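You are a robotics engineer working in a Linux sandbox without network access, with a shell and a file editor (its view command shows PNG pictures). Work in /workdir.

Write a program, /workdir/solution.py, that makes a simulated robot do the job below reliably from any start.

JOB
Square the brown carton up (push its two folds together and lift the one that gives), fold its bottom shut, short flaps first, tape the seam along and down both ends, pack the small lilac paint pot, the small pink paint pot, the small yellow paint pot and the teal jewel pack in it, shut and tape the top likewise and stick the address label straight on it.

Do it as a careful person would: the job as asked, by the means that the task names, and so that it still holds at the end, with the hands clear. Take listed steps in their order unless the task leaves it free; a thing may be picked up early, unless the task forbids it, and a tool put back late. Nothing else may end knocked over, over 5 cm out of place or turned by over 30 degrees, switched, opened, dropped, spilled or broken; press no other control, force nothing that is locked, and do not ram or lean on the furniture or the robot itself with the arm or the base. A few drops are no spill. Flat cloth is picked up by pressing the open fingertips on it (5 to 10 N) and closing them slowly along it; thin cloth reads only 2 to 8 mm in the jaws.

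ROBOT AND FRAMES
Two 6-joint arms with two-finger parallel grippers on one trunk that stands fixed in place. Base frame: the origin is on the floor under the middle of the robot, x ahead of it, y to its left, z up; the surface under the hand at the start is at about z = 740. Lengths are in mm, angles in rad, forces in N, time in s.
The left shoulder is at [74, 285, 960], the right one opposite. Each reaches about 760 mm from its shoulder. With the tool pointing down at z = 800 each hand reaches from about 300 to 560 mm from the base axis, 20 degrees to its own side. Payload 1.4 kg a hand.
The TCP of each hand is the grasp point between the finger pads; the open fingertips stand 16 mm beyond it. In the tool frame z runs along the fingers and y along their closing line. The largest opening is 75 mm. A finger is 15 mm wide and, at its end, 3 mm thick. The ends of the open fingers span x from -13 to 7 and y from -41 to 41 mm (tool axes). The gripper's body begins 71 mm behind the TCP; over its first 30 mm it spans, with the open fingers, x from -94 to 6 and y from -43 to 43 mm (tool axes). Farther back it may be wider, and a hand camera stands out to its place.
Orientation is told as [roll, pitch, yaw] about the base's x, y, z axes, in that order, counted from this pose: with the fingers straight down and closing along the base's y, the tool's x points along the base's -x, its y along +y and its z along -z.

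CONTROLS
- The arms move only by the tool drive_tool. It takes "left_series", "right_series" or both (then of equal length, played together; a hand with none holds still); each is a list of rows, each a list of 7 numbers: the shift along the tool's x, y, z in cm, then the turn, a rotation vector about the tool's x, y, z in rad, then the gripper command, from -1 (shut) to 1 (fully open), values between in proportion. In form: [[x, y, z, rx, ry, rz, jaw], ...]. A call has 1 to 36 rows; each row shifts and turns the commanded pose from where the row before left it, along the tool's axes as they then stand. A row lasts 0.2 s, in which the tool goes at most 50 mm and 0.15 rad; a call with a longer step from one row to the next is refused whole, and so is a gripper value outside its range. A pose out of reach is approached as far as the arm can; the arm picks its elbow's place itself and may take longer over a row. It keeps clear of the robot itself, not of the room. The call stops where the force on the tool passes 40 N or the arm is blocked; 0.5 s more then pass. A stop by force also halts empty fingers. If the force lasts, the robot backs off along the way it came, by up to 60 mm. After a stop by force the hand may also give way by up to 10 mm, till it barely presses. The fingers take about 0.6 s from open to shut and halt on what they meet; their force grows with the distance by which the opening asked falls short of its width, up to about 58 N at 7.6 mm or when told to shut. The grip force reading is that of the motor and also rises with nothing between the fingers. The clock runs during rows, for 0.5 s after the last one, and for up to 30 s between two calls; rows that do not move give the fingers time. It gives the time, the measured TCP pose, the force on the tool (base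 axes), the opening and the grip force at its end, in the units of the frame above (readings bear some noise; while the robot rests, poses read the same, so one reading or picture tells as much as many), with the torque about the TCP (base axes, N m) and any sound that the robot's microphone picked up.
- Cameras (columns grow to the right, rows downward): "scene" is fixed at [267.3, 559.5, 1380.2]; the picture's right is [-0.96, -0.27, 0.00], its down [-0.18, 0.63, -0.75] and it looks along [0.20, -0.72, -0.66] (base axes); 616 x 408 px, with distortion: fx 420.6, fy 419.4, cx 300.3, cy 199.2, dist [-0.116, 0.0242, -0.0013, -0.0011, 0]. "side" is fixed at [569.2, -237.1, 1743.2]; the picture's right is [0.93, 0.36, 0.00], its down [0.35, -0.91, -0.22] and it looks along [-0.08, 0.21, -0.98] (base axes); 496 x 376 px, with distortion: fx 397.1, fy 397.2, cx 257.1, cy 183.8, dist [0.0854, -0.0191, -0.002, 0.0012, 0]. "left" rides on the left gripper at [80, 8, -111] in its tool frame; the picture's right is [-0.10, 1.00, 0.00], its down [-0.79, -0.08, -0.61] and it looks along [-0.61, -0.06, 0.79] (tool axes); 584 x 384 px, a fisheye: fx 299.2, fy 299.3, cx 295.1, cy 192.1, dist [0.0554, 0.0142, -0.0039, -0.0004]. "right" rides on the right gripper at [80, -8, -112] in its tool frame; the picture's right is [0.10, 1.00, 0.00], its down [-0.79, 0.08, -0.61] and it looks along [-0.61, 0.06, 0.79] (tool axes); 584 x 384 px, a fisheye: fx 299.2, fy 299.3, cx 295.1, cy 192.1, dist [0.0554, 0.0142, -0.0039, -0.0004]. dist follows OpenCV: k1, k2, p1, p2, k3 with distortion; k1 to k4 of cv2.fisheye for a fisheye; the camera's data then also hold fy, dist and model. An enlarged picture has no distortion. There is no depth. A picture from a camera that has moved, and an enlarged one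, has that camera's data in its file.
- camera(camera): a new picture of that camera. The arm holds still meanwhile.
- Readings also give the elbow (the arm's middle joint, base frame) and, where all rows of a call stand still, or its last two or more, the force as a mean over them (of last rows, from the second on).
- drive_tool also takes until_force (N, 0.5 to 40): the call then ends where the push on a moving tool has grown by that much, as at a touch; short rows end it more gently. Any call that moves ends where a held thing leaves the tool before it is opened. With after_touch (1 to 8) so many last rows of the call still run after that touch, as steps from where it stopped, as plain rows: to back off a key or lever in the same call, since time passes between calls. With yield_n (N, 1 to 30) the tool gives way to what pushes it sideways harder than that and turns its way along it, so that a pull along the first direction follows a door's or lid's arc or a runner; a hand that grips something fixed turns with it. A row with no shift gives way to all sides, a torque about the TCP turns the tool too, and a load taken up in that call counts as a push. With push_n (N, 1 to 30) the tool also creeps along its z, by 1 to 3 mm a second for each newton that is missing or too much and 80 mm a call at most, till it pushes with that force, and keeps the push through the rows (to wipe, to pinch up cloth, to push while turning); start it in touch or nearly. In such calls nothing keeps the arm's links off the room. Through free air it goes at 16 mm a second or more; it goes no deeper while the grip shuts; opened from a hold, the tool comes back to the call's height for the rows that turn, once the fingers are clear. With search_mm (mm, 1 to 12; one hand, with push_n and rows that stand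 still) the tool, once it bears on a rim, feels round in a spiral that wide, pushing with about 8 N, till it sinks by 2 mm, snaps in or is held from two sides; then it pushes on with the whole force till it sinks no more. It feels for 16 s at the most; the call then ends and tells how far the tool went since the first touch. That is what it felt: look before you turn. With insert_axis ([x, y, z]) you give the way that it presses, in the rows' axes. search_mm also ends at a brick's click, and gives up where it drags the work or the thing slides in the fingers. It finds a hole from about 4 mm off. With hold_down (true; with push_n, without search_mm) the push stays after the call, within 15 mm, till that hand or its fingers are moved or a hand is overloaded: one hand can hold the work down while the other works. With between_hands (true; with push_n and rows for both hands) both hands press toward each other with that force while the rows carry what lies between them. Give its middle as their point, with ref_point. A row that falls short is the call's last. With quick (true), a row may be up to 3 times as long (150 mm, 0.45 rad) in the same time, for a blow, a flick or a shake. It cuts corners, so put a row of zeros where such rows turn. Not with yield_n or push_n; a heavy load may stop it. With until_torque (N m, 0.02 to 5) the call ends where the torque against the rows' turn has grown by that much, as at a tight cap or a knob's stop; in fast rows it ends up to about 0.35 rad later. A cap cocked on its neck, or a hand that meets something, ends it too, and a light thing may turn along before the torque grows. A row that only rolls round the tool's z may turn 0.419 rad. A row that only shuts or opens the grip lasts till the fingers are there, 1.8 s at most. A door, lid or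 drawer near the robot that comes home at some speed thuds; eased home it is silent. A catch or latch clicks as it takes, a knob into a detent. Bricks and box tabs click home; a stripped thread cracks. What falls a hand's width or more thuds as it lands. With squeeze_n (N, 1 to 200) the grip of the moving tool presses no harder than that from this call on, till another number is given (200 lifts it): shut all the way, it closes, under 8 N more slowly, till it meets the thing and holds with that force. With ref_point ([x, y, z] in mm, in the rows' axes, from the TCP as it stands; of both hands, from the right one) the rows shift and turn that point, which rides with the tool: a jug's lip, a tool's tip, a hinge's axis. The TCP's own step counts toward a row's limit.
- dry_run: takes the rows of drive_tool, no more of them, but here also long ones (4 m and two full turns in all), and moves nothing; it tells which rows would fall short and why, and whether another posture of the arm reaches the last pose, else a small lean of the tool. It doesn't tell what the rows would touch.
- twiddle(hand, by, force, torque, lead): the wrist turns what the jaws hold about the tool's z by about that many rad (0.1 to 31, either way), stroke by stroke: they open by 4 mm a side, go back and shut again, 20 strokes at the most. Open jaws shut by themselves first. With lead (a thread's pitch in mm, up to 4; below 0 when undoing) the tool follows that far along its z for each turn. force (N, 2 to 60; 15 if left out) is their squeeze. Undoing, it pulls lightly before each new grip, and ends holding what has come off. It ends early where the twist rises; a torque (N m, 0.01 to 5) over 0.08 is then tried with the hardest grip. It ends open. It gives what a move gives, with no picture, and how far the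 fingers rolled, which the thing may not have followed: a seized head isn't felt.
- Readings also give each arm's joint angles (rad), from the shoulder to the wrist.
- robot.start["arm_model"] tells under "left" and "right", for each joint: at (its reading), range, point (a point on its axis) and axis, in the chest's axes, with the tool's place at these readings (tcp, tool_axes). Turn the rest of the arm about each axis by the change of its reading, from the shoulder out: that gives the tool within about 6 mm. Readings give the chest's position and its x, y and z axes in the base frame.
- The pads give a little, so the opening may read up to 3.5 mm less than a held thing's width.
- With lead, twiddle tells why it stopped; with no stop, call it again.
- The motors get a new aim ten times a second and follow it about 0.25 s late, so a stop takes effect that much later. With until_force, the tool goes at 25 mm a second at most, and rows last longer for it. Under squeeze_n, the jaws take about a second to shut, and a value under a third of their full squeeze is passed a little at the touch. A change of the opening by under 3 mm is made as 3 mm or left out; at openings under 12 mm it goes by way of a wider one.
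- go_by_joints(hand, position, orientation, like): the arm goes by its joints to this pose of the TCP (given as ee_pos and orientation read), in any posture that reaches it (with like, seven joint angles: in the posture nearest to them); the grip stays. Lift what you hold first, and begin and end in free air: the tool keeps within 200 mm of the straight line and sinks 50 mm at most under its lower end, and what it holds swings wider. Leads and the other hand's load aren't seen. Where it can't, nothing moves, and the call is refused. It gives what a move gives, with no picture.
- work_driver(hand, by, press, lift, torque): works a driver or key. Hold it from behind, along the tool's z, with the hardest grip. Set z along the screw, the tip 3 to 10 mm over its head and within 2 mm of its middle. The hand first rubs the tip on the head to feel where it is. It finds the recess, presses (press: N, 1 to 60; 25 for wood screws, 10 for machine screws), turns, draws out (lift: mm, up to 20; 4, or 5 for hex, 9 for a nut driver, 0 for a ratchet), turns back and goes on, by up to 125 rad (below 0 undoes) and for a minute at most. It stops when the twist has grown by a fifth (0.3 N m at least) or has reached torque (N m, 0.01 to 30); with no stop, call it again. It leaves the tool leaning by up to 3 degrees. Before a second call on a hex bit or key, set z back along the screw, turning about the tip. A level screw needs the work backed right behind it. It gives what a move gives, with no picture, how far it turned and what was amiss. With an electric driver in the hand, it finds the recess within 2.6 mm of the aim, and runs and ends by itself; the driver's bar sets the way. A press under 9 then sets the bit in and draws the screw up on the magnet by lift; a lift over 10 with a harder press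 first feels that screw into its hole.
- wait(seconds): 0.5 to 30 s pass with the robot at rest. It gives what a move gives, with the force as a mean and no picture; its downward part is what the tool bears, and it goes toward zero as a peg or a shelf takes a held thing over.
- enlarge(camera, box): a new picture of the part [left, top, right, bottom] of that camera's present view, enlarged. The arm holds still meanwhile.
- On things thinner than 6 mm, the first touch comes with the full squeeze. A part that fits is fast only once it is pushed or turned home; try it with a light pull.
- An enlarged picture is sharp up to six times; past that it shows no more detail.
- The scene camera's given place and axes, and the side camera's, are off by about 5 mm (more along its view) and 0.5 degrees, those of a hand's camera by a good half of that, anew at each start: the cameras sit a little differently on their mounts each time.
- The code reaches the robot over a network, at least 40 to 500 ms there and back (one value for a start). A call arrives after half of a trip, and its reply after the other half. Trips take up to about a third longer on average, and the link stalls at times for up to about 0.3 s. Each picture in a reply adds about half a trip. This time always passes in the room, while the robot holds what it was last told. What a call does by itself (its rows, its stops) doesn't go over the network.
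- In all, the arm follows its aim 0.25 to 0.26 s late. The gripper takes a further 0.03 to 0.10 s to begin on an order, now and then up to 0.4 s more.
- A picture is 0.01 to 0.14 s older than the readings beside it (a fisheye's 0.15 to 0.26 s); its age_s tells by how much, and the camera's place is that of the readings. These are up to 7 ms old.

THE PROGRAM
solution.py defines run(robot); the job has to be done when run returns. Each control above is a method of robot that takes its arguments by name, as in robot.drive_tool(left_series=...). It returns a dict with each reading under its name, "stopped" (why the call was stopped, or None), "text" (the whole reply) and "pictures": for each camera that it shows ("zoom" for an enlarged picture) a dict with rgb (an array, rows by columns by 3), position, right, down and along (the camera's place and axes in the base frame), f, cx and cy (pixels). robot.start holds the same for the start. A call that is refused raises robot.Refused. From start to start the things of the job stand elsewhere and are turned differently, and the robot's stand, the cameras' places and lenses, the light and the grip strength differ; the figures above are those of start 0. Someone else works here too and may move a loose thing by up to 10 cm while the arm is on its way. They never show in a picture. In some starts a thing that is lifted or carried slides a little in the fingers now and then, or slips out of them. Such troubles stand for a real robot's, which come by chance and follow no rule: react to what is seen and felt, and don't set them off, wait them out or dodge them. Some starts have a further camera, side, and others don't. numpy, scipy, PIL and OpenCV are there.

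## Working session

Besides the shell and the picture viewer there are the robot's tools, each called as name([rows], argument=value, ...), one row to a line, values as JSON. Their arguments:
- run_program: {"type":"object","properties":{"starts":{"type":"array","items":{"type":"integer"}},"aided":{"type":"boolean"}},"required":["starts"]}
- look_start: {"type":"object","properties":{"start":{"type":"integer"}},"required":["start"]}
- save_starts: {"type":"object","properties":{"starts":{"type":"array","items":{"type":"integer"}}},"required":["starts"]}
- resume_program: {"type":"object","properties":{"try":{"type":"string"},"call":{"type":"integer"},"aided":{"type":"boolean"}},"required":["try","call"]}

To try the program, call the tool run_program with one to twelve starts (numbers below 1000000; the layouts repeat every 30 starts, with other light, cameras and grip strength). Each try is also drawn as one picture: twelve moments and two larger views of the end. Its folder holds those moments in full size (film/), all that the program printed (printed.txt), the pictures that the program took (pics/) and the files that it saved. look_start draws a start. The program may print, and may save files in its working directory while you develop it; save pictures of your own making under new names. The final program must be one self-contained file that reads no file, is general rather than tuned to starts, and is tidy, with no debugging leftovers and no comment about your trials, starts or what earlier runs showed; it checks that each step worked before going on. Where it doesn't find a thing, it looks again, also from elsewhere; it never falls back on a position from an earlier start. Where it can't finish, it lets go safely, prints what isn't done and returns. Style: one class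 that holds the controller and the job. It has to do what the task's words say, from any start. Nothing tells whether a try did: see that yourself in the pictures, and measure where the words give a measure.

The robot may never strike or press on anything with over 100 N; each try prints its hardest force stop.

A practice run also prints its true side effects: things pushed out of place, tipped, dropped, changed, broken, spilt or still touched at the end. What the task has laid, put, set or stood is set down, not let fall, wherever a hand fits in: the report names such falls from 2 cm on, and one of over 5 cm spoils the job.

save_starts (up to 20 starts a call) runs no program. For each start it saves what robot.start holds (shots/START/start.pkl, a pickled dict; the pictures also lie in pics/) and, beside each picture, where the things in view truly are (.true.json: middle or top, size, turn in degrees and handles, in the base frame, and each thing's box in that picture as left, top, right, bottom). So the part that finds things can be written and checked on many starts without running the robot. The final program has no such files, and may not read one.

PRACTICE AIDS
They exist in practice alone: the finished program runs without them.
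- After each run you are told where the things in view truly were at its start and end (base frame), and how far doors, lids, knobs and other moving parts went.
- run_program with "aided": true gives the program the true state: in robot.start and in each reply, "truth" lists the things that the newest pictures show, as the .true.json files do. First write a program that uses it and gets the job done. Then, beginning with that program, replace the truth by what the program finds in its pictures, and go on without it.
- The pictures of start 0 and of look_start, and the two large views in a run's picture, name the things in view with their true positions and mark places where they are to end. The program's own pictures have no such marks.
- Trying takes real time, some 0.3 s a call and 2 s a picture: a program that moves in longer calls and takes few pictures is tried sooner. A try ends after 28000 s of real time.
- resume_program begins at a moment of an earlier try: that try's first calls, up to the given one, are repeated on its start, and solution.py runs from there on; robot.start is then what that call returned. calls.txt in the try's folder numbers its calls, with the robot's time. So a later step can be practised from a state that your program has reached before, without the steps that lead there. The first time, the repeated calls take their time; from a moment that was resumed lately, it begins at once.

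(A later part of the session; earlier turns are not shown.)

```bash
cd /workdir; cat src/a_math.py src/b_const.py
```

```text
"""Erects, tapes, packs and labels a slotted carton with two soft six-joint arms.

Lengths are in mm, forces in N; angles are in rad unless they go through deg(), turn() or aim().
Poses are (position, rotation) pairs in the true base frame: the arms' joint offsets and flex are
measured with the hand cameras at the start and are taken out in the motion layer.
"""
import itertools
import math
from collections import namedtuple

import cv2
import numpy as np
from scipy import ndimage, optimize, sparse, spatial
from scipy.spatial.transform import Rotation

# ---------------------------------------------------------------- geometry

deg = math.radians


def vec(*v):
    return np.array(v if len(v) > 1 else v[0], float)


def norm(v):
    return np.linalg.norm(v, axis=-1)


def unit(v):
    return vec(v) / norm(vec(v))[..., None]


def rot(v):
    return Rotation.from_rotvec(vec(v)).as_matrix()


def rot_vector(R):
    return Rotation.from_matrix(R).as_rotvec()


def turn(axis, degrees):
    """Rotation about the x, y or z axis."""
    c, s = math.cos(deg(degrees)), math.sin(deg(degrees))
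    return vec({'x': [[1, 0, 0], [0, c, -s], [0, s, c]], 'y': [[c, 0, s], [0, 1, 0], [-s, 0, c]],
                'z': [[c, -s, 0], [s, c, 0], [0, 0, 1]]}[axis])


def heading(degrees):
    return vec(math.cos(deg(degrees)), math.sin(deg(degrees)), 0)


def bearing(v):
    return math.degrees(math.atan2(v[1], v[0]))


def wrap(degrees, period=360):
    return (degrees + period / 2) % period - period / 2


def skew(v):
    return np.cross(np.eye(3), v[..., None, :])


UP = vec(0, 0, 1)
FINGERS_DOWN = np.diag([-1., 1, -1])


def aim(azimuth, tilt, roll=0):
    """Tool axes with the fingers tilted from straight down toward the azimuth."""
    return turn('z', azimuth) @ turn('y', -tilt) @ FINGERS_DOWN @ turn('z', roll)


def lean(azimuth, sideways, tilt):
    """Like aim(), with the fingers also leaning to the left of the azimuth."""
    return turn('z', azimuth) @ turn('x', sideways) @ aim(0, tilt)


# ---------------------------------------------------------------- the arms

HANDS = ('left', 'right')
SIDE = {'left': 1, 'right': -1}
BASE = {h: vec(60, 300 * SIDE[h], 960) for h in HANDS}
Q_MIN = vec(-2.583, -1.536, 0.035, -1.536, 0.035, -2.059)
Q_MAX = vec(3.019, 2.059, 3.054, 1.536, 3.107, 2.059)
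GAIN = vec(80, 80, 80, 10, 10, 10)                      # servo stiffness, N m / rad
FRICTION = vec(.007, .016, .018, .015, .012, .009)      # rad by which a joint trails its aim
FLEX = np.radians([.03, .03, .03, .3, .3, .3])          # rad / N m that the readings miss
PLAY = deg(.22)                                         # backlash, taken up by the load
LINK_TO_TOOL = vec([[0, 0, 1], [0, 1, 0], [-1, 0, 0]])
Chain = namedtuple('Chain', 'p R origins axes')
Way = namedtuple('Way', 'p R jaw force', defaults=(None, None, None, None))


def chain(hand, q):
    """Forward kinematics: the tool pose, and a point and the axis of each joint."""
    s, d = -SIDE[hand], np.degrees(q)
    base = BASE[hand]
    R1 = turn('z', s * d[0])
    shoulder = base + R1 @ vec(20, 0, 0)
    elbow = shoulder + R1 @ turn('y', d[1]) @ vec(0, 0, 264)
    wrist = elbow + R1 @ turn('y', d[1] + d[2] - 90) @ vec(245, 0, 60)
    R4 = R1 @ turn('y', d[1] + d[2] + d[3] - 90)
    swivel = wrist + R4 @ vec(74, 0, 0)
    R6 = R4 @ turn('z', s * (90 - d[4])) @ turn('x', s * d[5])
    return Chain(swivel + R6 @ vec(166.3, 0, -44), R6 @ LINK_TO_TOOL,
                 vec(base, shoulder, elbow, wrist, swivel, swivel),
                 vec(s * UP, R1[:, 1], R1[:, 1], R1[:, 1], -s * R4[:, 2], s * R6[:, 0]))


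def inverse(hand, p, R):
    """Inverse kinematics: the joints and their margin to the limits (negative if out of reach)."""
    s = -SIDE[hand]
    w = p + R @ vec(-44, 0, -166.3) - BASE[hand]
    yaw = math.atan2(w[1], w[0])
    M = turn('z', -math.degrees(yaw)) @ R @ LINK_TO_TOOL.T
    pitch = math.atan2(-M[2, 0], M[0, 0])
    pitch += 2 * math.pi * (pitch < -math.pi / 2)
    x, z = math.hypot(w[0], w[1]) - 20 - 74 * math.cos(pitch), w[2] + 74 * math.sin(pitch)
    span, upper, fore = math.hypot(x, z), 264, math.hypot(245, 60)
    lean = math.atan2(x, z) - math.acos(min(1, (upper ** 2 + span ** 2 - fore ** 2) / (2 * upper * span)))
    droop = math.atan2(upper * math.cos(lean) - z, x - upper * math.sin(lean)) + math.atan2(60, 245)
    q = vec(s * yaw, lean, droop - lean + math.pi / 2, pitch - droop,
            math.pi / 2 - s * math.asin(max(-1, min(1, M[1, 0]))), s * math.atan2(-M[1, 2], M[1, 1]))
    return q, min((q - Q_MIN).min(), (Q_MAX - q).min(), (upper + fore - span) / 100)


def joint_torque(c, point, force, joints=6):
    """Torques (N m) with which the first joints exert a force at a point."""
    return (c.axes * np.cross(point - c.origins, force)).sum(1) / 1000 * (np.arange(6) < joints)


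def own_weight(c):
    o = c.origins
    masses = (((o[1] + o[2]) / 2, 14.4, 2), ((o[2] + o[3]) / 2, 9.6, 3), (o[4], 8.5, 4),
              (c.p + c.R @ vec(-27, 0, -98), 8.3, 6))
    return sum(joint_torque(c, point, weight * UP, joints) for point, weight, joints in masses)


def beads(radius, *corners, gap=18):
    """Spheres (x, y, z, radius) strung along a line through the corners."""
    points = np.vstack([np.linspace(a, b, 2 + int(norm(vec(b) - vec(a)) / gap))[:-1]
                        for a, b in zip(corners, corners[1:])] + [corners[-1]])
    return np.c_[points, np.full(len(points), radius)]


FINGER = np.vstack([beads(1, (6, 1.5, 15), (6, 8, -10), (6, 29, -50), (-50, 29, -50), (-3, 1.5, 15)),
                    beads(1, (-3, 1.5, 15), (-50, 1.5, -35), (-94, 1.5, -49), (-94, 14, -55))])
PALM = np.vstack([beads(12, (-5, 34, -74), (-83, 34, -74), (-83, -34, -74), (-5, -34, -74), (-5, 34, -74)),
                  beads(15, (-80, 0, -74), (-80, 0, -102)), beads(30, (-46, 0, -100), (-46, 0, -175), gap=30),
                  beads(6, (0, 0, -122), (70, 0, -122), gap=10), beads(16, (86, -6, -123), (86, 6, -123))])


def body(c, jaw, load=None):
    """Spheres that cover an arm from the elbow on, with what it holds (given in tool axes)."""
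    finger = FINGER + vec(0, jaw / 2, 0, 0)
    hand = np.vstack([finger, finger * vec(1, -1, 1, 1), PALM] + ([] if load is None else [load]))
    o, axis = c.origins, np.cross(c.origins[4] - c.origins[3], c.axes[3]) / 74
    share = np.linspace(0, 1, 8)[:, None]
    arm = np.vstack([o[2] + (o[3] - o[2]) * share, (o[3] + o[4]) / 2 + axis * 20, o[4], o[4] + axis * 55])
    return np.vstack([np.c_[c.p + hand[:, :3] @ c.R.T, hand[:, 3]], np.c_[arm, np.full(len(arm), 38)]])


Block = namedtuple('Block', 'centre R half')


def block(origin, R, low, high):
    return Block(origin + R @ (vec(low) + vec(high)) / 2, R, (vec(high) - vec(low)) / 2)


def clearance(spheres, thing):
    """How far each sphere keeps off a block."""
    beyond = abs((spheres[..., :3] - thing.centre) @ thing.R) - thing.half
    return norm(np.maximum(beyond, 0)) + np.minimum(beyond.max(-1), 0) - spheres[..., 3]


def room(spheres, blocks):
    """How far some spheres keep off each of some blocks."""
    if not blocks:
        return np.zeros(0)
    centre, R, half = (np.array(part) for part in zip(*blocks))
    beyond = abs((spheres[:, :3] - centre[:, None]) @ R) - half[:, None]
    outside = np.maximum(beyond, 0)
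    return (np.sqrt((outside * outside).sum(-1)) + np.minimum(beyond.max(-1), 0) - spheres[:, 3]).min(1)


def shell(blocks):
    """Points, as spheres without a radius, all round some blocks."""
    rings = [(b, [(x, y, z) * b.half for x, y in ((1, 1), (1, -1), (-1, -1), (-1, 1), (1, 1))])
             for b in blocks for z in (-.9, 0, 1)]
    return np.vstack([np.c_[b.centre + ring[:, :3] @ b.R.T, ring[:, 3]]
                      for b, corners in rings for ring in [beads(0, *corners, gap=25)]])


# ---------------------------------------------------------------- pictures

TABLE = 740.0


View = namedtuple('View', 'name rgb at R f centre dist fisheye tint', defaults=[None])


def make_view(name, pic):
    return View(name, pic['rgb'], vec(pic['position']), np.c_[pic['right'], pic['down'], pic['along']],
                vec(pic['f'], pic.get('fy', pic['f'])), vec(pic['cx'], pic['cy']),
                vec(pic.get('dist', np.zeros(5))), pic.get('model') == 'fisheye')


def distort(d, xy):
    x, y = xy[..., 0], xy[..., 1]
    r2 = np.minimum(x * x + y * y, 2)
    k = 1 + r2 * (d[0] + r2 * (d[1] + r2 * d[4]))
    return np.stack([x * k + 2 * d[2] * x * y + d[3] * (r2 + 2 * x * x),
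                     y * k + d[2] * (r2 + 2 * y * y) + 2 * d[3] * x * y], -1)


def bulge(d, angle):
    a2 = np.minimum(angle * angle, 2.5)
    return 1 + a2 * (d[0] + a2 * (d[1] + a2 * (d[2] + a2 * d[3])))


def project(view, points):
    """Pixels of points (any leading shape)."""
    v = (vec(points) - view.at) @ view.R
    if view.fisheye:
        r = norm(v[..., :2]) + 1e-9
        angle = np.arctan2(r, v[..., 2])
        xy = v[..., :2] * (angle * bulge(view.dist, angle) / r)[..., None]
    else:
        xy = distort(view.dist, np.clip(v[..., :2] / np.maximum(v[..., 2:], 1), -3, 3))
    return view.centre + view.f * xy


def sight(view, pixels):
    """Unit rays of pixels in the camera's axes."""
    xy = (vec(pixels) - view.centre) / view.f
    if view.fisheye:
        angle = r = norm(xy) + 1e-9
        for _ in range(10):
            angle = r / bulge(view.dist, angle)
        return np.concatenate([xy * (np.sin(angle) / r)[..., None], np.cos(angle)[..., None]], -1)
    plain = xy
    for _ in range(15):
        plain = plain + xy - distort(view.dist, plain)
    return unit(np.concatenate([plain, np.ones_like(plain[..., :1])], -1))


def grid(origin, across, down, width, height):
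    """Points of a raster on a plane, as rows by columns by 3."""
    u, v = np.meshgrid(np.arange(int(width)), np.arange(int(height)))
    return origin + u[..., None] * across + v[..., None] * down


def lookup(image, pixels, mode=cv2.INTER_LINEAR):
    return cv2.remap(image, pixels.astype(np.float32), None, mode)


def disc(radius):
    return cv2.getStructuringElement(cv2.MORPH_ELLIPSE, (2 * radius + 1,) * 2)


# ---------------------------------------------------------------- hands and things

GOODS = ('lilac pot', 'pink pot', 'yellow pot', 'jewel pack')
OPEN = 75.0
FINGERTIPS = vec([7, -38.5, 15.3], [7, 38.5, 15.3])     # as a hand camera sees the open ones
TIP_CORNERS = vec([(x, y, 16) for x in (-4, 7) for y in (-2.5, 2.5)])
CHEST = block(np.zeros(3), np.eye(3), (-200, -440, 780), (168, 440, 865))
SHOULDER = {h: block(BASE[h], np.eye(3), (-52, -52, -100), (52, 52, 70)) for h in HANDS}
PARK = {h: Way(vec(215, 385 * SIDE[h], 1020), aim(0, 12)) for h in HANDS}
SURVEY = {
    'left': [[.43, .52, 1.35, .71, 2.29, -.28], [.65, -.37, 2.29, .6, 2.1, -1.39],
             [.18, .41, 2.66, -1.34, 1.64, -1.84], [-.17, -.12, 1.73, 1.08, 1.18, .99],
             [.74, -.3, 2.6, .19, 2.13, 1.3], [-.15, .57, 2.24, -.96, .66, 1.5],
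             [-.41, -.43, 2.53, .67, .66, -.94], [-.28, .81, 1.29, .96, .31, -.84]],
    'right': [[-.17, .23, 2.06, .7, .53, .36], [.07, .01, 2.75, -.88, .53, 1.69],
              [.59, -.4, 2.08, .74, 1.48, 1.54], [0, 1, .95, 1.09, .37, .18],
              [-.43, -.14, 2.86, -.68, .49, -1.89], [.83, -.01, 2.78, -.66, 2.13, -1.55],
              [-.12, -.2, 1.81, 1.11, 1.12, -1.8], [.4, .47, 1.1, .95, 1.68, -.52]]}
# Spread of the errors: shift and turn of a fixed camera or an arm's base; for an arm also its
# joint offsets and the shift and turn of its camera.
HAND_SPREAD = vec([6] * 3 + [.008, .008, .002] + [.015] * 3 + [.04] * 3 + [3] * 3 + [.005] * 3)
FIXED_SPREAD = vec([7] * 3 + [.009] * 3)


WORK = vec(400, 20)                                     # where both arms work best
STILL = np.zeros(3)
AMPLE = 14                                              # mm of room that are enough for any move


def tip_at(point, R, force=STILL, jaw=0):
    return Way(vec(point) - 16 * R[:, 2], R, jaw, vec(force))


def touch(point, R, toward, force=STILL, jaw=0):
    """The way whose fingertip bears on a face at the point, coming at it along toward."""
    weight = np.exp(TIP_CORNERS @ (toward @ R) / 1.5)
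    return Way(vec(point) - R @ (weight @ TIP_CORNERS / weight.sum()), R, jaw, vec(force))


def shifted(way, shift, **changes):
    return way._replace(p=way.p + shift, **changes)


def carried(place, ways):
    """Ways given in a thing's frame, in the base frame."""
    G = turn('z', place.yaw)
    return [Way(place.at + G @ way.p, G @ way.R, way.jaw, G @ way.force) for way in ways]


def towed(way, start, end, drag=0):
    """Ways that take a hand along with a thing from one place to another, in the frame of the first."""
    shift, swing = (end.at - start.at) @ turn('z', start.yaw), end.yaw - start.yaw
    ways = [carried(Place(shift * share, swing * share), [way])[0] for share in np.linspace(0, 1, 5)]
    return [w._replace(force=w.force + drag * unit(ways[-1].p - way.p + 1e-6)) for w in ways]


class Trouble(Exception):
    """A step cannot be done."""
```

```bash
cd /workdir; cat src/c_motion.py
```

```text
class Packer:
    """The controller and the job."""

    def __init__(self, robot):
        self.robot = robot
        self.reply = robot.start
        self.fixed = [name for name in robot.start['pictures'] if name not in HANDS]
        self.error = {name: np.zeros(18 if name in HANDS else 6) for name in (*HANDS, *self.fixed)}
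        self.mount, self.clear, self.command, self.goal, self.bias = {}, {}, {}, {}, {}
        self.load = dict.fromkeys(HANDS)
        self.contact = dict.fromkeys(HANDS, 10 * UP)
        self.cargo = dict.fromkeys(HANDS)
        self.places, self.things = {}, {}
        for hand in HANDS:
            p, R = self.reading(hand)
            view = make_view(hand, robot.start['pictures'][hand])
            self.mount[hand] = (view.at - p) @ R, R.T @ view.R
            self.goal[hand] = Way(jaw=OPEN)
            self.adopt(hand)

    # ------------------------------------------------------------ motion

    def call(self, control, **arguments):
        reply = getattr(self.robot, control)(**arguments)
        if 'left_ee_pos' in reply:
            self.reply = reply
        return reply

    def reading(self, hand):
        angles = Rotation.from_euler('xyz', self.reply[hand + '_orientation'])
        return vec(self.reply[hand + '_ee_pos']), angles.as_matrix() @ FINGERS_DOWN

    def width(self, hand):
        return self.reply[hand + '_width']

    def joints(self, hand):
        """The joints as read, and the torques that they bear."""
        q = inverse(hand, *self.reading(hand))[0]
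        beyond = inverse(hand, *self.command[hand])[0] - q
        return q, own_weight(chain(hand, q)) + GAIN * (beyond - np.clip(beyond, -FRICTION, FRICTION) * .7)

    @staticmethod
    def deviation(error, torque):
        """True joint angles less those read."""
        return error[6:12] - FLEX * torque - PLAY * np.tanh(torque / GAIN / .01)

    def true_pose(self, hand, joints, error):
        p, R = chain(hand, joints[0] + self.deviation(error, joints[1]))[:2]
        return BASE[hand] + error[:3] + rot(error[3:6]) @ (p - BASE[hand]), rot(error[3:6]) @ R

    def pose(self, hand):
        return self.true_pose(hand, self.joints(hand), self.error[hand])

    def solve(self, hand, pose):
        """The true joint angles for a pose, and their margin."""
        shift, tilt = self.error[hand][:3], rot(self.error[hand][3:6])
        return inverse(hand, BASE[hand] + (pose[0] - BASE[hand] - shift) @ tilt, tilt.T @ pose[1])

    def adopt(self, hand):
        """Take the place where a hand stands as its goal."""
        self.command[hand] = self.reading(hand)
        self.bias[hand] = np.zeros(6)
        self.goal[hand] = Way(*self.pose(hand), self.goal[hand].jaw, np.zeros(3))

    def order(self, hand, q, bias, force):
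        """The pose to command so that the arm truly stands at q while it exerts the force."""
        c = chain(hand, q)
        torque = joint_torque(c, c.p + c.R @ self.contact[hand], force)
        if self.load[hand]:
            weight, centre = self.load[hand]
            torque = torque + joint_torque(c, c.p + c.R @ centre, weight * UP)
        q = q + bias + torque / GAIN - self.deviation(self.error[hand], own_weight(c) + torque)
        return chain(hand, np.clip(q, Q_MIN + .004, Q_MAX - .004))[:2]

    @staticmethod
    def between(hand, a, b, count, by_joints=False):
        """So many even steps from pose a to pose b."""
        shares = np.arange(1, count + 1) / count
        if by_joints:
            qa, qb = inverse(hand, *a[:2])[0], inverse(hand, *b[:2])[0]
            return [chain(hand, qa + (qb - qa) * s)[:2] for s in shares[:-1]] + [tuple(b[:2])]
        w = rot_vector(a[1].T @ b[1])
        return [(a[0] + (b[0] - a[0]) * s, a[1] @ rot(w * s)) for s in shares]

    @staticmethod
    def stride(a, b, step, swing):
        return max(norm(b[0] - a[0]) / step, norm(rot_vector(a[1].T @ b[1])) / swing)

    def move(self, left=None, right=None, step=25, swing=.1, by_joints=False, hold=0, **options):
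        """Lead the hands together through their waypoints; returns why they stopped, if they did."""
        routes = {h: w if isinstance(w, list) else [w] for h, w in zip(HANDS, (left, right)) if w is not None}
        paths = {h: [self.goal[h]] for h in routes}
        for i in range(max(map(len, routes.values()))):
            ends = {h: Way(*(old if new is None else new
                             for new, old in zip(Way(*route[min(i, len(route) - 1)]), paths[h][-1])))
                    for h, route in routes.items()}
            count = max(1, *(math.ceil(norm(ends[h].force - paths[h][-1].force) / 3) for h in routes))
            while True:
                legs = {h: self.between(h, paths[h][-1], ends[h], count, by_joints) for h in routes}
                excess = max(self.stride(a, b, step, swing)
                             for h in routes for a, b in zip([paths[h][-1]] + legs[h], legs[h]))
                if excess <= 1.001:
                    break
                count = max(count + 1, int(count * excess))
            for h in routes:
                forces = np.linspace(paths[h][-1].force, ends[h].force, count + 1)[1:]
                paths[h] += [Way(*pose, ends[h].jaw, force) for pose, force in zip(legs[h], forces)]
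        plans = {}
        for h, path in paths.items():
            path += [path[-1]] * hold
            solved = [self.solve(h, way) for way in path]
            if min(margin for _, margin in solved[1:]) < min(solved[0][1], 0) - .06:
                raise Trouble(f'a pose is out of the {h} arm\'s reach')
            bias, plans[h] = self.bias[h], []
            for (before, _), (q, _), way in zip(solved, solved[1:], path[1:]):
                bias = np.clip(bias + 4 * (q - before), np.minimum(bias, -FRICTION), np.maximum(bias, FRICTION))
                plans[h].append((self.order(h, q, bias, way.force), way, bias))
        return self.play(plans, **options)

    def play(self, plans, **options):
        """Send planned commands as rows, in as many calls as they take."""
        rows, states = {h: [] for h in plans}, {h: [] for h in plans}
        now = dict(self.command)
        for steps in zip(*plans.values()):
            count = 1 + int(max(self.stride(now[h], step[0], 49, .147) for h, step in zip(plans, steps)))
            for h, (command, way, bias) in zip(plans, steps):
                for pose in self.between(h, now[h], command, count):
                    p, R = now[h]
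                    rows[h].append(np.r_[(pose[0] - p) @ R / 10, rot_vector(R.T @ pose[1]),
                                         np.clip(2 * way.jaw / OPEN - 1, -1, 1)].tolist())
                    states[h].append((pose, way, bias))
                    now[h] = pose
        for first in range(0, len(rows[h]), 36):
            reply = self.call('drive_tool', **{h + '_series': rows[h][first:first + 36] for h in plans}, **options)
            for h in plans:
                self.command[h], self.goal[h], self.bias[h] = states[h][first:first + 36][-1]
            if reply['stopped'] or 'commanded pose is now' in reply['text'] or 'out of reach' in reply['text']:
                for h in plans:
                    self.adopt(h)
                return reply['stopped'] or 'ended early'
        return None

    def settle(self, *hands, tolerance=1.5, tries=2):
        """Work off what friction leaves between free hands and their goals."""
        for _ in range(tries):
            plans = {}
            for h in hands:
                way, pose = self.goal[h], self.pose(h)
                if self.stride(pose, way, tolerance, .012) > 1:
                    q, bias = self.solve(h, way)[0], self.bias[h]
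                    lack = q - self.solve(h, pose)[0]
                    bias = bias + np.clip(3 * lack, np.minimum(-FRICTION - bias, lack), np.maximum(FRICTION - bias, lack))
                    bias = np.clip(bias, -4 * FRICTION, 4 * FRICTION)
                    plans[h] = [(self.order(h, q, bias, way.force), way, bias)] * 2
            if not plans:
                return
            self.play(plans)

    def swing_to(self, left=None, right=None, hold=0):
        return self.move(left, right, step=45, swing=.14, by_joints=True, hold=hold)

    def gaps(self, hand, q, ignore=(), jaw=None):
        """Room (mm) that a posture leaves to the table, the robot itself and each thing."""
        other, c = HANDS[hand == 'left'], chain(hand, q)
        own = body(c, self.goal[hand].jaw if jaw is None else jaw, self.cargo[hand])
        tips = 'table' in ignore and (own[:, :3] - c.p) @ c.R[:, 2] > -55
        gaps = [(own[:, 2] - own[:, 3] + 28 * tips).min() - TABLE, clearance(own, CHEST).min() + 14,
                clearance(own[:-11], SHOULDER[hand]).min() + 14]
        if other not in ignore:
            theirs = body(chain(other, self.solve(other, self.goal[other])[0]), self.goal[other].jaw, self.cargo[other])
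            gaps.append((spatial.distance.cdist(own[:, :3], theirs[:, :3]) - own[:, 3:] - theirs[:, 3]).min())
        return np.r_[gaps, room(own, [b for name, blocks in self.things.items() if name not in ignore for b in blocks])]

    def ease(self, hand, ways, ignore=(), floor=-math.inf):
        """The least room that some poses leave, with 0.01 rad to a joint's limit counted as 1 mm.

        It is not worked out in full once it falls to the floor.
        """
        least, postures = math.inf, []
        for way in ways:
            q, margin = self.solve(hand, way)
            least = min(least, 100 * margin - 100 * (margin < 0))
            postures.append(q)
            if least <= floor:
                return least
        for q, way in zip(postures, ways):
            least = min(least, self.gaps(hand, q, ignore, way.jaw).min())
            if least <= floor:
                break
        return least

    def route(self, hand, way):
        """Waypoints that lead a hand to a pose round everything known."""
        now = self.goal[hand]
        jaw = max(now.jaw, way.jaw or 0)
        start, end = self.solve(hand, now)[0], self.solve(hand, way)[0]
        need = np.minimum(22, np.minimum(self.gaps(hand, start, jaw=jaw), self.gaps(hand, end, jaw=jaw)) - 3)

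        def free(a, b):
            count = 2 + int(abs((b - a) * vec(1, 1, 1, .6, .5, .4)).max() / .03)
            shares = (np.arange(count) * .618 + .5) % 1
            return all((self.gaps(hand, a + (b - a) * s, jaw=jaw) >= need).all() for s in shares)

        def pose_of(q):
            return Way(*self.true_pose(hand, (q, np.zeros(6)), np.r_[self.error[hand][:6], np.zeros(6)]), way.jaw)

        if free(start, end):
            return [way]
        rng = np.random.default_rng(0)
        seen = [start], [end]
        for k in range(1500):
            middle = (start, end, (start + end) / 2)[k % 3]
            q = np.clip(middle + rng.normal(size=6) * min(.15 + k / 300, .9) + vec(0, -.2, 0, 0, 0, 0), Q_MIN + .1, Q_MAX - .1)
            if (self.gaps(hand, q, jaw=jaw) < need).any():
                continue
            for side in (0, 1):
                if free(seen[side][0], q):
                    for mate in sorted(seen[1 - side], key=lambda m: norm(m - q) + norm(m - seen[1 - side][0]))[:4]:
                        if free(q, mate):
                            vias = (mate, q) if side else (q, mate)
                            return [pose_of(via) for via in vias if via is not start and via is not end] + [way]
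                    seen[side].append(q)
        raise Trouble(f'the {hand} arm finds no way round the things on the table')

    def travel(self, hold=0, **ways):
        """Take one hand after the other to its pose."""
        for hand, way in ways.items():
            for _ in range(3):
                if not self.swing_to(**{hand: self.route(hand, way)}, hold=hold):
                    break
            else:
                raise Trouble(f'the {hand} arm is held up on its way')

    def grip(self, hand, jaw, **options):
        return self.move(**{hand: Way(jaw=jaw)}, hold=4, **options)

    def begin(self):
        """Make the commanded poses known, then clear the table's view."""
        for h in HANDS:
            self.call('go_by_joints', hand=h, position=self.reply[h + '_ee_pos'],
                      orientation=self.reply[h + '_orientation'])
        self.swing_to(**PARK)
```

```bash
cd /workdir; cat src/b_see.py
```

```text
# ---------------------------------------------------------------- finding things

# Log red/green and log blue/green of each colour, counted from the table's, and how far they may be off.
COLOURS = {'green': (0, 0, .11, .09), 'brown': (.42, -.2, .19, .19), 'lilac': (.38, .6, .25, .28),
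           'pink': (.88, .48, .32, .24), 'yellow': (.33, -1.5, .25, .8), 'teal': (-.8, .17, .55, .2),
           'red': (1.05, .08, .42, .22), 'plain': (.18, .11, .12, .12)}
MAP_LOW, MAP_STEP, MAP_SIZE = vec(80, -620), 4, (250, 330)
MAP = grid(vec(*MAP_LOW, 0), vec(0, MAP_STEP, 0), vec(MAP_STEP, 0, 0), *MAP_SIZE[::-1])
Place = namedtuple('Place', 'at yaw shape match doubt', defaults=((), 1, None))


def tints(rgb):
    logs = np.log(cv2.GaussianBlur(rgb.astype(np.float32), (0, 0), .6) + 3)
    return np.dstack([logs[..., 0] - logs[..., 1], logs[..., 2] - logs[..., 1], logs[..., 1]])


def table_tint(pictures):
    pixels = np.vstack([tints(rgb)[::4, ::4].reshape(-1, 3) for rgb in pictures])
    return np.median(pixels[(abs(pixels[:, 0] + .25) < .15) & (pixels[:, 1] < -.02) & (pixels[:, 2] > 4)], 0).astype(np.float32)


def likeness(tint, colour):
    """How much (0 to 1) each pixel is of a colour; 'dark' and 'white' are kinds of plain."""
    if colour in ('dark', 'white'):
        light = np.clip(tint[..., 2] / .3 + 2.5, 0, 1)
        return (1 - light) * likeness(tint * .5 + (.09, .055, 0), 'plain') if colour == 'dark' else light * likeness(tint, 'plain')
    red, blue, by_red, by_blue = COLOURS[colour]
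    like = np.clip(2 - 1.5 * np.hypot((tint[..., 0] - red) / by_red, (tint[..., 1] - blue) / by_blue), 0, 1)
    return like if colour not in ('green', 'brown') else like * np.clip(tint[..., 2] / .2 + 7, 0, 1)


def in_view(view, points, pixels):
    inside = (pixels >= 1).all(-1) & (pixels < vec(view.rgb.shape[1::-1]) - 2).all(-1)
    return inside & (unit(points - view.at) @ view.R[:, 2] > .3)


def votes(views, colour, z):
    """A map of the plane at height z: positive where the views show the colour, negative where they show another."""
    points, total, weight = MAP + z * UP, 0, .5
    for view in views:
        pixels = project(view, points)
        tint, seen = lookup(view.tint, pixels), in_view(view, points, pixels)
        like = likeness(tint, colour)
        other = np.maximum(likeness(tint, 'green'), .4 * (1 - likeness(tint, 'dark'))) * (1 - like)
        total, weight = total + seen * (like - other), weight + seen * (like + other)
    return (total / weight).astype(np.float32)


def scout(views, marks, yaws, allowed):
    """The likeliest places for a pattern of (colour, height, points) among the allowed cells of the map."""
    maps = [np.pad(votes(views, colour, z), 100, constant_values=-1) for colour, z, _ in marks]
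    scores = np.zeros((len(yaws), *MAP_SIZE), np.float32)
    for yaw, score in zip(yaws, scores):
        for plane, (_, _, points) in zip(maps, marks):
            for i, j in (vec(points) @ turn('z', yaw)[:2, :2].T / MAP_STEP + 100.5).astype(int):
                score += plane[i:i + MAP_SIZE[0], j:j + MAP_SIZE[1]] / len(points) / len(marks)
    best = np.where(allowed, scores.max(0), -1)
    for _ in range(3):
        cell = np.unravel_index(best.argmax(), MAP_SIZE)
        yield Place(MAP[cell], yaws[scores[:, cell[0], cell[1]].argmax()], (), best[cell])
        best[norm(MAP - MAP[cell]) < 70] = -1


def outline(faces):
    """Points all round each face (faces by points by 3)."""
    count = max(1, 40 // faces.shape[1])
    shares = ((np.arange(count) + .5) / count)[:, None]
    sides = faces[:, :, None] + (np.roll(faces, -1, 1) - faces)[:, :, None] * shares
    return sides.reshape(len(faces), -1, 3)


def edges(view, colour, faces, reach):
    """Where the picture has the silhouette of some faces: which outline points show, their normals, and by how
    many pixels the edge lies outside of each (nan where there is none)."""
    points, corners = outline(faces), project(view, faces)
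    pixels, count = project(view, points), points.shape[1] // faces.shape[1]
    along = (project(view, points + np.repeat(np.roll(faces, -1, 1) - faces, count, 1) * .01) - pixels) * 100 / count
    spaced = np.diff((np.cumsum(norm(along), 1) / 4).astype(int), axis=1, prepend=0) > 0
    mask = np.zeros(view.rgb.shape[:2], np.uint8)
    for ends, sides in zip(corners, pixels.reshape(*corners.shape[:2], count, 2)):
        ring = np.concatenate([ends[:, None], sides], 1).reshape(-1, 2)
        cv2.fillPoly(mask, [np.round(ring * 8).astype(np.int32)], 1, shift=3)
    mask = cv2.morphologyEx(mask, cv2.MORPH_CLOSE, disc(3))
    normals = unit(along + 1e-9)[..., ::-1] * (1, -1)
    side = (lookup(mask, pixels - 2.5 * normals, cv2.INTER_NEAREST).astype(int)
            - lookup(mask, pixels + 2.5 * normals, cv2.INTER_NEAREST))
    shown = spaced & (side != 0) & in_view(view, points, pixels + 4 * normals) & in_view(view, points, pixels - 4 * normals)
    normals = (normals * side[..., None])[shown]
    if not shown.any():
        return shown, normals, np.zeros(0)
    steps = np.arange(-reach - 3, reach + 4)
    line = pixels[shown][:, None] + normals[:, None] * steps[:, None]
    tint = lookup(view.tint, line)
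    like = likeness(tint, colour)
    hidden = likeness(tint, 'dark') * (colour != 'white') + ~in_view(view, points[shown][:, None], line)
    window = np.lib.stride_tricks.sliding_window_view(like, 7, 1)
    drop = (window[..., :3].sum(-1) - window[..., 4:].sum(-1)) / 3
    best = (drop - .3 * abs(steps[3:-3]) / reach).argmax(1)
    rows = np.arange(len(best))
    rgb = lookup(view.rgb, line)[rows[:, None], best[:, None] + np.arange(7)].astype(float)
    change = (np.diff(rgb, axis=1) * (rgb[:, 5:] - rgb[:, :2]).mean(1, keepdims=True)).sum(-1).clip(0) ** 2 + 1e-6
    offsets = steps[best] + change @ (np.arange(6) + .5) / change.sum(1)
    offsets[(drop[rows, best] < .4) | (hidden[rows, best + 5] + hidden[rows, best + 6] > .6)] = np.nan
    clear = hidden[:, reach:reach + 7].sum(1) < 1
    if colour != 'white':
        clear &= likeness(tint[:, :reach + 2], 'white').mean(1) < .7
    shown[shown] = clear
    return shown, normals[clear], offsets[clear]


def nudged(place, step):
    """A place moved by a step in x, y, yaw and the numbers of its shape."""
    return place._replace(at=place.at + vec(*step[:2], 0), yaw=place.yaw + step[2], shape=vec(place.shape) + step[3:])


def posed(model, place):
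    return [(colour, faces @ turn('z', place.yaw).T + place.at) for colour, faces in model(*place.shape)]


def edge_terms(views, model, place, reach):
    """Weighted equations from the edges within reach (mm) of a model's silhouettes: their slopes by the place and
    by their view's pose, their offsets and their views; last, the share of the outline that lies on edges."""
    count = 3 + len(place.shape)
    rows, misses = [np.zeros((0, count + 8))], [np.full(1, np.nan)]
    others = [posed(model, nudged(place, step)) for step in np.eye(count) * .01]
    for k, (colour, faces) in enumerate(posed(model, place)):
        points = outline(faces)
        moves = vec([outline(other[k][1]) - points for other in others]) * 100
        for index, view in enumerate(views):
            scale = view.f[0] / norm(points.mean((0, 1)) - view.at)
            pixels = int(np.clip(reach * scale, 2, 24))
            shown, normals, offsets = edges(view, colour, faces, pixels)
            found = np.isfinite(offsets)
            misses.append(offsets / max(1, 1.5 * scale))
            if found.any():
                at, offsets = points[shown][found], offsets[found]
                shifted = project(view, at + np.eye(3)[:, None] * .1) - project(view, at)
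                slope = (shifted * normals[found]).sum(-1).T * 10
                weight = 1 / np.sqrt((1 + (3 * offsets / pixels) ** 2) * (1 + len(at) / 20)) / max(1, pixels / 4)
                terms = np.c_[(moves[:, shown][:, found] * slope).sum(-1).T, -slope, np.cross(slope, at - view.at), offsets]
                rows.append(np.c_[terms * weight[:, None], np.full(len(at), index)])
    rows = np.vstack(rows)
    return rows[:, :count], rows[:, count:-2], rows[:, -2], rows[:, -1].astype(int), np.mean(abs(np.concatenate(misses)) < 2)


def fit(views, model, place, spread, reach=None):
    """Refine a place by laying the model's silhouettes on the pictures' edges.

    model(*shape) gives (colour, faces) pairs in the thing's frame; spread is how far x and y, the yaw and each
    number of the shape may be off.
    """
    spread, moved = vec(spread[0], *spread), 0
    for share in (1, 1, .7, .5, .35, .25, 0, 0):
        own, _, offsets, _, match = edge_terms(views, model, place, max(3, (reach or 1.5 * spread[0]) * share))
        doubt = np.linalg.inv(own.T @ own + np.diag(spread ** -2))
        step = doubt @ (own.T @ offsets - moved / spread ** 2)
        place, moved = nudged(place, step), moved + step
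    return place._replace(match=match, doubt=np.sqrt(np.diag(doubt)))


def ring(radius, x=0, y=0, count=12):
    angles = np.arange(count) * 2 * math.pi / count
    return np.c_[x + radius * np.cos(angles), y + radius * np.sin(angles)]


def lattice(xs, ys):
    return vec(list(itertools.product(xs, ys)))


def flat(points, z):
    return np.c_[points, np.full(len(points), z)][None]


def slab(x0, x1, y0, y1, low, high):
    """The faces of a box."""
    plan = [(x0, y0), (x1, y0), (x1, y1), (x0, y1)]
    sides = [[(*a, low), (*b, low), (*b, high), (*a, high)] for a, b in zip(plan, plan[1:] + plan[:1])]
    return np.vstack([flat(plan, high), sides])


LENGTH, WIDTH, HEIGHT, FLAP, BOARD = 220, 150, 101, 76, 3.5      # the carton's inside, and its flaps
RIM = {'bottom': TABLE + FLAP + HEIGHT, 'top': TABLE + 2 + HEIGHT}      # of the long flaps' hinges, by the end that is up


def walls(opening):
    """For each wall of the carton's cross-section, a long one first: its ends and its outward normal."""
    along, across = vec(LENGTH, 0, 0), WIDTH * heading(180 - opening)
    corners = -along / 2 + vec([0 * along, along, along + across, across])
    return [(a, b, np.cross(unit(b - a), UP)) for a, b in zip(corners, np.roll(corners, -1, 0))]


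def lying_carton(opening):
    """x runs from the middle of the wall that it lies on toward the fold that stays down."""
    depth = (HEIGHT / 2 + FLAP) * UP
    faces = vec([vec([a - depth, b - depth, b + depth, a + depth]) + out * BOARD for a, b, out in walls(opening)])
    return [('brown', faces[..., [0, 2, 1]] + UP * (TABLE + BOARD + .8))]


def standing_carton(rim, opening, *flaps):
    """The flaps at the upper end, in the order: right, far, left, near, as seen along x."""
    faces = []
    for k, ((a, b, out), angle) in enumerate(zip(walls(opening), flaps)):
        hinge, slot = UP * (rim - 4 * (k % 2)), unit(b - a) * 2
        tip = hinge + FLAP * (UP * math.cos(deg(angle)) - out * math.sin(deg(angle)))
        faces += [vec([a + UP * TABLE, b + UP * TABLE, b + hinge, a + hinge]) + out * BOARD,
                  vec([a + slot + hinge, b - slot + hinge, b - slot + tip, a + slot + tip]) + out * BOARD * .7]
    return [('brown', vec(faces) - WIDTH / 2 * heading(180 - opening))]


def lying_blocks(opening):
    shift, rise = WIDTH * heading(180 - opening)[:2]
    return [((min(shift, 0) - 114, -127, TABLE), (max(shift, 0) + 114, 127, TABLE + 9 + rise))]


def standing_blocks(rim, opening, *flaps):
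    shear, long, short = abs(heading(opening)[0]) * WIDTH / 2, heading(min(flaps[::2])), heading(min(flaps[1::2]))
    x, y = 114 + shear + FLAP * max(0, -short[1]), 79 + FLAP * max(0, -long[1])
    return [((-x, -y, TABLE), (x, y, rim + 2 + FLAP * max(0, long[0], short[0])))]


# For each kind of thing: its pattern, the yaws to try, its model, how far its yaw and shape may be off from one
# look to the next, and the blocks (low, high) that it fills.
Kind = namedtuple('Kind', 'marks yaws model spread blocks')
KINDS = {f'{colour} pot': Kind([(colour, 778, ring(10)), ('white', 778, ring(20))], [0],
                               lambda colour=colour: [(colour, flat(ring(16, count=20), 778.5))], (.01,),
                               lambda: [((-21, -21, TABLE), (21, 21, 778))]) for colour in ('lilac', 'pink', 'yellow')}
KINDS['jewel pack'] = Kind(
    [('teal', 766, lattice((-31, 31), (-18, 0, 18))), ('teal', 750, lattice((-28, 0, 28), (-15, 15)))], range(0, 180, 10),
    lambda: [('teal', slab(-35, 35, -22.5, 22.5, TABLE, 766))], (8,), lambda: [((-35, -23, TABLE), (35, 23, 766))])
KINDS['label'] = Kind(
    [('white', 815, lattice((-52, -25, 0, 25, 52), (-33, 33))),
     ('dark', 815, np.vstack([lattice((-15, 20, 55), (-48, 48)), lattice([70], (-30, 0, 30))]))], range(-60, 80, 6),
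    lambda: [('white', flat([(-58, -38.5), (58, -38.5), (58, 38.5), (-58, 38.5)], 815.5))], (4,),
    lambda: [((-36, -60, TABLE), (88, 60, 815)), ((-57, -38, 813), (0, 38, 816))])
KINDS['tape gun'] = Kind(
    [('red', 797, ring(24, -105, 60)), ('red', 772, lattice(range(-285, -170, 20), (28, 38)))], range(-40, 130, 4),
    lambda: [('red', flat(ring(37, -105, 60, 20), 797)), ('red', slab(-293, -164.5, 23.5, 43.5, 752, 786))], (4,),
    lambda: [((-295, 22, TABLE), (-160, 44, 786)), ((-160, 5, TABLE), (-50, 114, 798)), ((-60, -13, TABLE), (13, 50, 795))])
KINDS['blank'] = Kind(
    [('brown', 748, lattice(range(-248, 110, 43), (-114, 0, 114))),
     ('green', TABLE, np.vstack([lattice(range(-248, 110, 43), (-140, 140)), lattice((-275, 125), range(-100, 101, 40))]))],
    range(30, 210, 4), lying_carton, (4, 3), lying_blocks)
KINDS['carton'] = Kind(None, None, standing_carton, (5, .01, 3, 8, 8, 8, 8), standing_blocks)
KINDS['card'] = Kind(
    [('white', 755, lattice([7], range(-200, 201, 40))), ('white', 960, lattice([150], range(-200, 201, 40))),
     ('green', TABLE, np.vstack([lattice([-12], range(-200, 201, 40)), lattice((0, 20), (-228, 228))]))], range(-40, 90, 3),
    lambda: [('white', vec([[(0, -213, 746), (168, -213, 983), (168, 213, 983), (0, 213, 746)]]))], (4,),
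    lambda: [((x - 2, -214, TABLE), (175, 214, TABLE + 6 + (x + 28) * 1.41)) for x in range(0, 168, 28)])


def blocks_of(name, place):
    return [block(place.at, turn('z', place.yaw), *box) for box in KINDS[name].blocks(*place.shape)]


def table_frame(views):
    """The near right corner of the green table top, its yaw and its width."""
    green = cv2.morphologyEx((votes(views, 'green', TABLE) > .5).astype(np.uint8), cv2.MORPH_OPEN, disc(2))
    patches = ndimage.label(green)[0]
    points = MAP_LOW + MAP_STEP * np.argwhere((np.bincount(patches.ravel())[patches] > 600) & (patches > 0))
    if len(points) < 3000:
        raise Trouble('the table is not seen')
    hull = points[spatial.ConvexHull(points).vertices]

    def hugging(yaw):
        own = hull @ turn('z', yaw)[:2, :2]
        return sum(np.ptp(own[own[:, k] < own[:, k].min() + 8, 1 - k]) for k in (0, 1))

    yaws = np.arange(-20, 65, .5)
    scores = vec([hugging(yaw) for yaw in yaws])
    yaw = yaws[scores > scores.max() * .97].mean()
    own = hull @ turn('z', yaw)[:2, :2]
    return Place(turn('z', yaw) @ vec(*own.min(0) - 2, 0), yaw, (np.ptp(own[:, 1]) + 4,))
```

```bash
cd /workdir; cat src/e_find.py src/f_plan.py
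```

```text
    # ------------------------------------------------------------ keeping track of things

    def inset(self, points):
        """How far points lie inside the table's near and side edges."""
        own = (points - self.table.at) @ turn('z', self.table.yaw)
        return np.minimum(own[..., 0], np.minimum(own[..., 1], self.table.shape[0] - own[..., 1]))

    def note(self, name, place):
        self.places[name], self.things[name] = place, blocks_of(name, place)
        return place

    def forget(self, name):
        self.things.pop(name, None)
        return self.places.pop(name)

    def search(self, views, name, allowed=True):
        """Find a thing anywhere on the table."""
        kind = KINDS[name]
        for guess in scout(views, kind.marks, kind.yaws, (self.inset(MAP) > 10) & allowed):
            if guess.match > .05:
                place = fit(views, kind.model, guess._replace(shape=(2,) * (name == 'blank')), (5, *kind.spread))
                if place.match > {'card': .15, 'label': .2}.get(name, .45) and place.doubt[:2].max() < 3:
                    return place
        return None

    def map_table(self, shots):
        """Find the table and everything on it, and level the calibration by them."""
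        shots, found = [self.tinted(shot) for shot in shots], {}
        small = ('tape gun', 'label', *GOODS)
        for names, reaches in ((small[:1], (20, 14, 10, 7, 5, 4)), (small, (8, 6, 4, 3, 3)), ((*small, 'blank', 'card'), ())):
            views = [self.place(shot) for shot in shots]
            self.table = table_frame(views)
            found.update((name, place) for name in names if name not in found
                         for place in [self.search(views, name)] if place)
            self.level(shots, found, reaches)
        for name, place in found.items():
            self.note(name, fit(views, KINDS[name].model, place, (2, *KINDS[name].spread)))
        corner, axes, width = self.table.at, turn('z', self.table.yaw), self.table.shape[0]
        self.things['room'] = [block(corner, axes, (-900, -500, 0), (1500, -45, 2000))]
        beside = ((MAP - corner) @ axes)[(votes(views, 'teal', TABLE + 20) > .3) & (self.inset(MAP) < 0)]
        beside = beside[(beside[:, 0] > 0) & (beside[:, 1] > width)]
        if len(beside) > 100:
            low, high = np.percentile(beside, (1, 99), 0)
            self.things['room'].append(block(corner, axes, (*low[:2] - 10, 0), (*high[:2] + 10, TABLE + 45)))
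        for h in HANDS:
            self.goal[h] = Way(*self.pose(h), *self.goal[h][2:])

    def pictures_of(self, point):
        """Views from the fixed cameras, and from the hand cameras that face a point."""
        names = list(self.fixed)
        for h in HANDS:
            (p, R), (offset, axes) = self.pose(h), self.mount[h]
            if unit(point - p - R @ offset) @ R @ axes[:, 2] > .55:
                names.append(h)
        return [self.look(name) for name in names]

    def watch(self, hand, point, distance, aside=0):
        """Take a hand to where its camera has a clear view of a point."""
        offset, axes = self.mount[hand]
        ahead, ways = bearing(point - BASE[hand]) + aside, []
        for share, tilt, swing in itertools.product((1, .8, 1.25, 1.6), (25, 10, 40, 55, 0), (0, 20, -20, 40, -40)):
            R = aim(ahead - SIDE[hand] * swing, tilt)
            ways.append(Way(point - R @ (axes @ unit((0, -.3, 1)) * distance * share + offset), R, OPEN, STILL))
            if self.ease(hand, ways[-1:], floor=25) > 25:
                return self.travel(hold=4, **{hand: ways[-1]})
        return self.travel(hold=4, **{hand: PARK[hand]})

    def middle(self, name):
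        blocks = self.things[name]
        return np.mean([b.centre for b in blocks], 0)

    def track(self, views, name):
        """A thing's place in some views: where it was last, or else near there. None if it is not made out."""
        kind, last = KINDS[name], self.places[name]

        def sure(place):
            return place and place.match > (.3 if name == 'label' else .5) and place.doubt[:2].max() < 1.5

        place = fit(views, kind.model, last, (6, *kind.spread))
        if name == 'blank' and place.match < .75:
            starts = [last._replace(shape=(opening,)) for opening in (2, 12, 25, 40, 55, 70, 85)]
            last = place = max((fit(views, kind.model, start, (14, 6, 6)) for start in starts), key=lambda p: p.match)
        if not sure(place) and name in ('blank', 'carton'):
            starts = [nudged(last, np.r_[xy, yaw, np.zeros(len(last.shape))]) for yaw in (0, -22, 22)
                      for xy in np.vstack([(0, 0), ring(50, count=6), ring(100, count=8)])]
            stiff = np.r_[30, 15, np.minimum(kind.spread[1:], 2)]
            place = max((fit(views, kind.model, start, stiff) for start in starts), key=lambda p: p.match)
            place = fit(views, kind.model, place, (6, *kind.spread))
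        elif not sure(place):
            place = self.search(views, name, norm(MAP - last.at) < 260)
        return place if sure(place) else None

    def locate(self, name, hands=HANDS):
        """Measure a thing's place anew; where that fails, some hands go to look from elsewhere."""
        for aside in (0, 35, -35, None):
            place = self.track(self.pictures_of(self.middle(name)), name)
            if place:
                return self.note(name, place)
            if aside is not None:
                for h in hands:
                    self.watch(h, self.middle(name), 400, aside)
        raise Trouble(f'the {name} is not to be seen')

    def inspect(self, name, hands=HANDS):
        """Step back and measure a thing's place."""
        for h in hands:
            self.watch(h, self.middle(name), 400)
        return self.locate(name, hands)

    def seek(self, name):
        """Look all over the right half of the table for a thing that has not been seen."""
        for x, y in ((200, 150), (400, 150), (120, 330), (300, 380), (150, 750), (400, 750)):
            point = self.table.at + turn('z', self.table.yaw) @ vec(x, y, TABLE)
            self.watch('right' if y < 500 else 'left', point, 330)
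            place = self.search(self.pictures_of(point), name)
            if place:
                return self.note(name, place)
        raise Trouble(f'the {name} is nowhere to be seen')

    # ------------------------------------------------------------ planning
    # A recipe gives, for a hand and a style, some legs: lists of ways in the frame of the thing worked on.
    # A task holds a recipe and the styles to choose from for each hand that takes part.

    def styled(self, hand, place, recipe, styles, ignore, floor=-math.inf):
        """The legs of the first style that leaves a hand ample room, or else of the best, and that room."""
        best = None
        for style in styles:
            legs = [carried(place, leg) for leg in recipe(hand, *style)]
            value = self.ease(hand, sum(legs, []), ignore, floor)
            if value > floor:
                best, floor = legs, value
            if floor >= AMPLE:
                break
        return best, floor

    def rehearse(self, name, place, tasks, ignore=(), floor=-math.inf):
        """The least room that some tasks leave with the thing at that place, and the spheres that the arms pass."""
        least, passed = math.inf, [np.zeros((0, 4))]
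        for task in tasks:
            for h, (recipe, styles) in task.items():
                legs, value = self.styled(h, place, recipe, styles, (name, 'table', *HANDS, *ignore), floor)
                if legs is None:
                    return floor, None
                least = min(least, value)
                passed += [body(chain(h, self.solve(h, way)[0]), way.jaw, self.cargo[h]) for way in sum(legs, [])]
        return least, np.vstack(passed)

    def on_the_way(self, name, start, end, count=5):
        """The blocks of a thing at some places between two."""
        change = np.r_[(end.at - start.at)[:2], end.yaw - start.yaw, np.zeros(len(start.shape))]
        return [blocks_of(name, nudged(start, change * share)) for share in np.linspace(0, 1, count)]

    def in_the_way(self, passed, blocks):
        """Those of the goods that stand in the way of some spheres and blocks, the nearest first."""
        names = [name for name in GOODS if name in self.things and
                 min(room(passed, self.things[name]).min(), room(shell(self.things[name]), blocks).min(initial=99)) < 10]
        return sorted(names, key=lambda name: norm(self.middle(name) - BASE['right']))

    def choose_station(self, name, ideal, swings, tasks, feet, bonus, reach=150):
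        """A place near the ideal one at which a thing stands firm and the tasks can be done, and the room left."""
        now = self.places[name]
        fixtures = [CHEST] + [b for other, blocks in self.things.items() if other not in (name, *GOODS) for b in blocks]
        steps = np.arange(-reach, reach + 1, 25)
        wishes = [(math.hypot(x, y, 3 * swing), now._replace(at=ideal.at + vec(x, y, 0), yaw=ideal.yaw + swing))
                  for x, y, swing in itertools.product(steps, steps, swings) if math.hypot(x, y) <= reach]
        wishes.append((math.hypot(norm(now.at - ideal.at), 3 * (now.yaw - ideal.yaw)) - bonus, now))
        best, least = None, 600
        for cost, place in sorted(wishes, key=lambda wish: wish[0]):
            floor = AMPLE - (least - cost) / 15
            value = min(AMPLE, self.inset(place.at + feet @ turn('z', place.yaw).T).min())
            if value > floor:
                way = self.on_the_way(name, now, place)
                first, *rest = (room(shell(blocks), fixtures) for blocks in way)
                value = min(value, rest[-1].min() + 5, (np.min(rest, 0) - np.minimum(first, 5)).min() * 3 + AMPLE + 6)
            if value > floor:
                left, passed = self.rehearse(name, place, tasks, GOODS, floor)
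                value = min(value, left)
            if value > floor:
                cost += 15 * (AMPLE - value) + 50 * len(self.in_the_way(passed, sum(way, [])))
                if cost < least:
                    best, least = (place, value), cost
        if best is None:
            raise Trouble(f'there is no room on the table to work on the {name}')
        return best

    def approach(self, name, task, ignore=()):
        """Take the hands to the start of a task and look again from there; returns each hand's legs."""
        for _ in range(4):
            place, plan, styles = self.places[name], {}, {}
            for h, (recipe, choice) in task.items():
                plan[h], value = self.styled(h, place, recipe, choice, (name, 'table', *HANDS, *ignore))
                if value < -15:
                    raise Trouble(f'the {h} hand cannot get at the {name}')
            for h in HANDS:
                if h not in task and self.cargo[h] is None:
                    self.stand_by(h)
            self.travel(hold=4, **{h: legs[0][0] for h, legs in plan.items()})
            now = self.track(self.pictures_of(self.middle(name)), name)
            if now is None:
                now = self.inspect(name, [h for h in HANDS if self.cargo[h] is None])
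                if norm(now.at - place.at) < 8 and abs(now.yaw - place.yaw) < 4:
                    self.travel(**{h: legs[0][0] for h, legs in plan.items()})
            self.note(name, now)
            if norm(now.at - place.at) < 8 and abs(now.yaw - place.yaw) < 4:
                change = Place(now.at - turn('z', now.yaw - place.yaw) @ place.at, now.yaw - place.yaw)
                return {h: [carried(change, leg) for leg in legs] for h, legs in plan.items()}
        raise Trouble(f'the {name} does not stay put')

    def stand_by(self, hand):
        if self.stride(self.goal[hand], PARK[hand], 20, .2) > 1:
            self.travel(**{hand: PARK[hand]._replace(jaw=OPEN)})

    def follow(self, plan, leg, hands=HANDS, **options):
        """Play one leg of a plan."""
        return self.move(**{h: legs[leg] for h, legs in plan.items() if h in hands}, **options)
```

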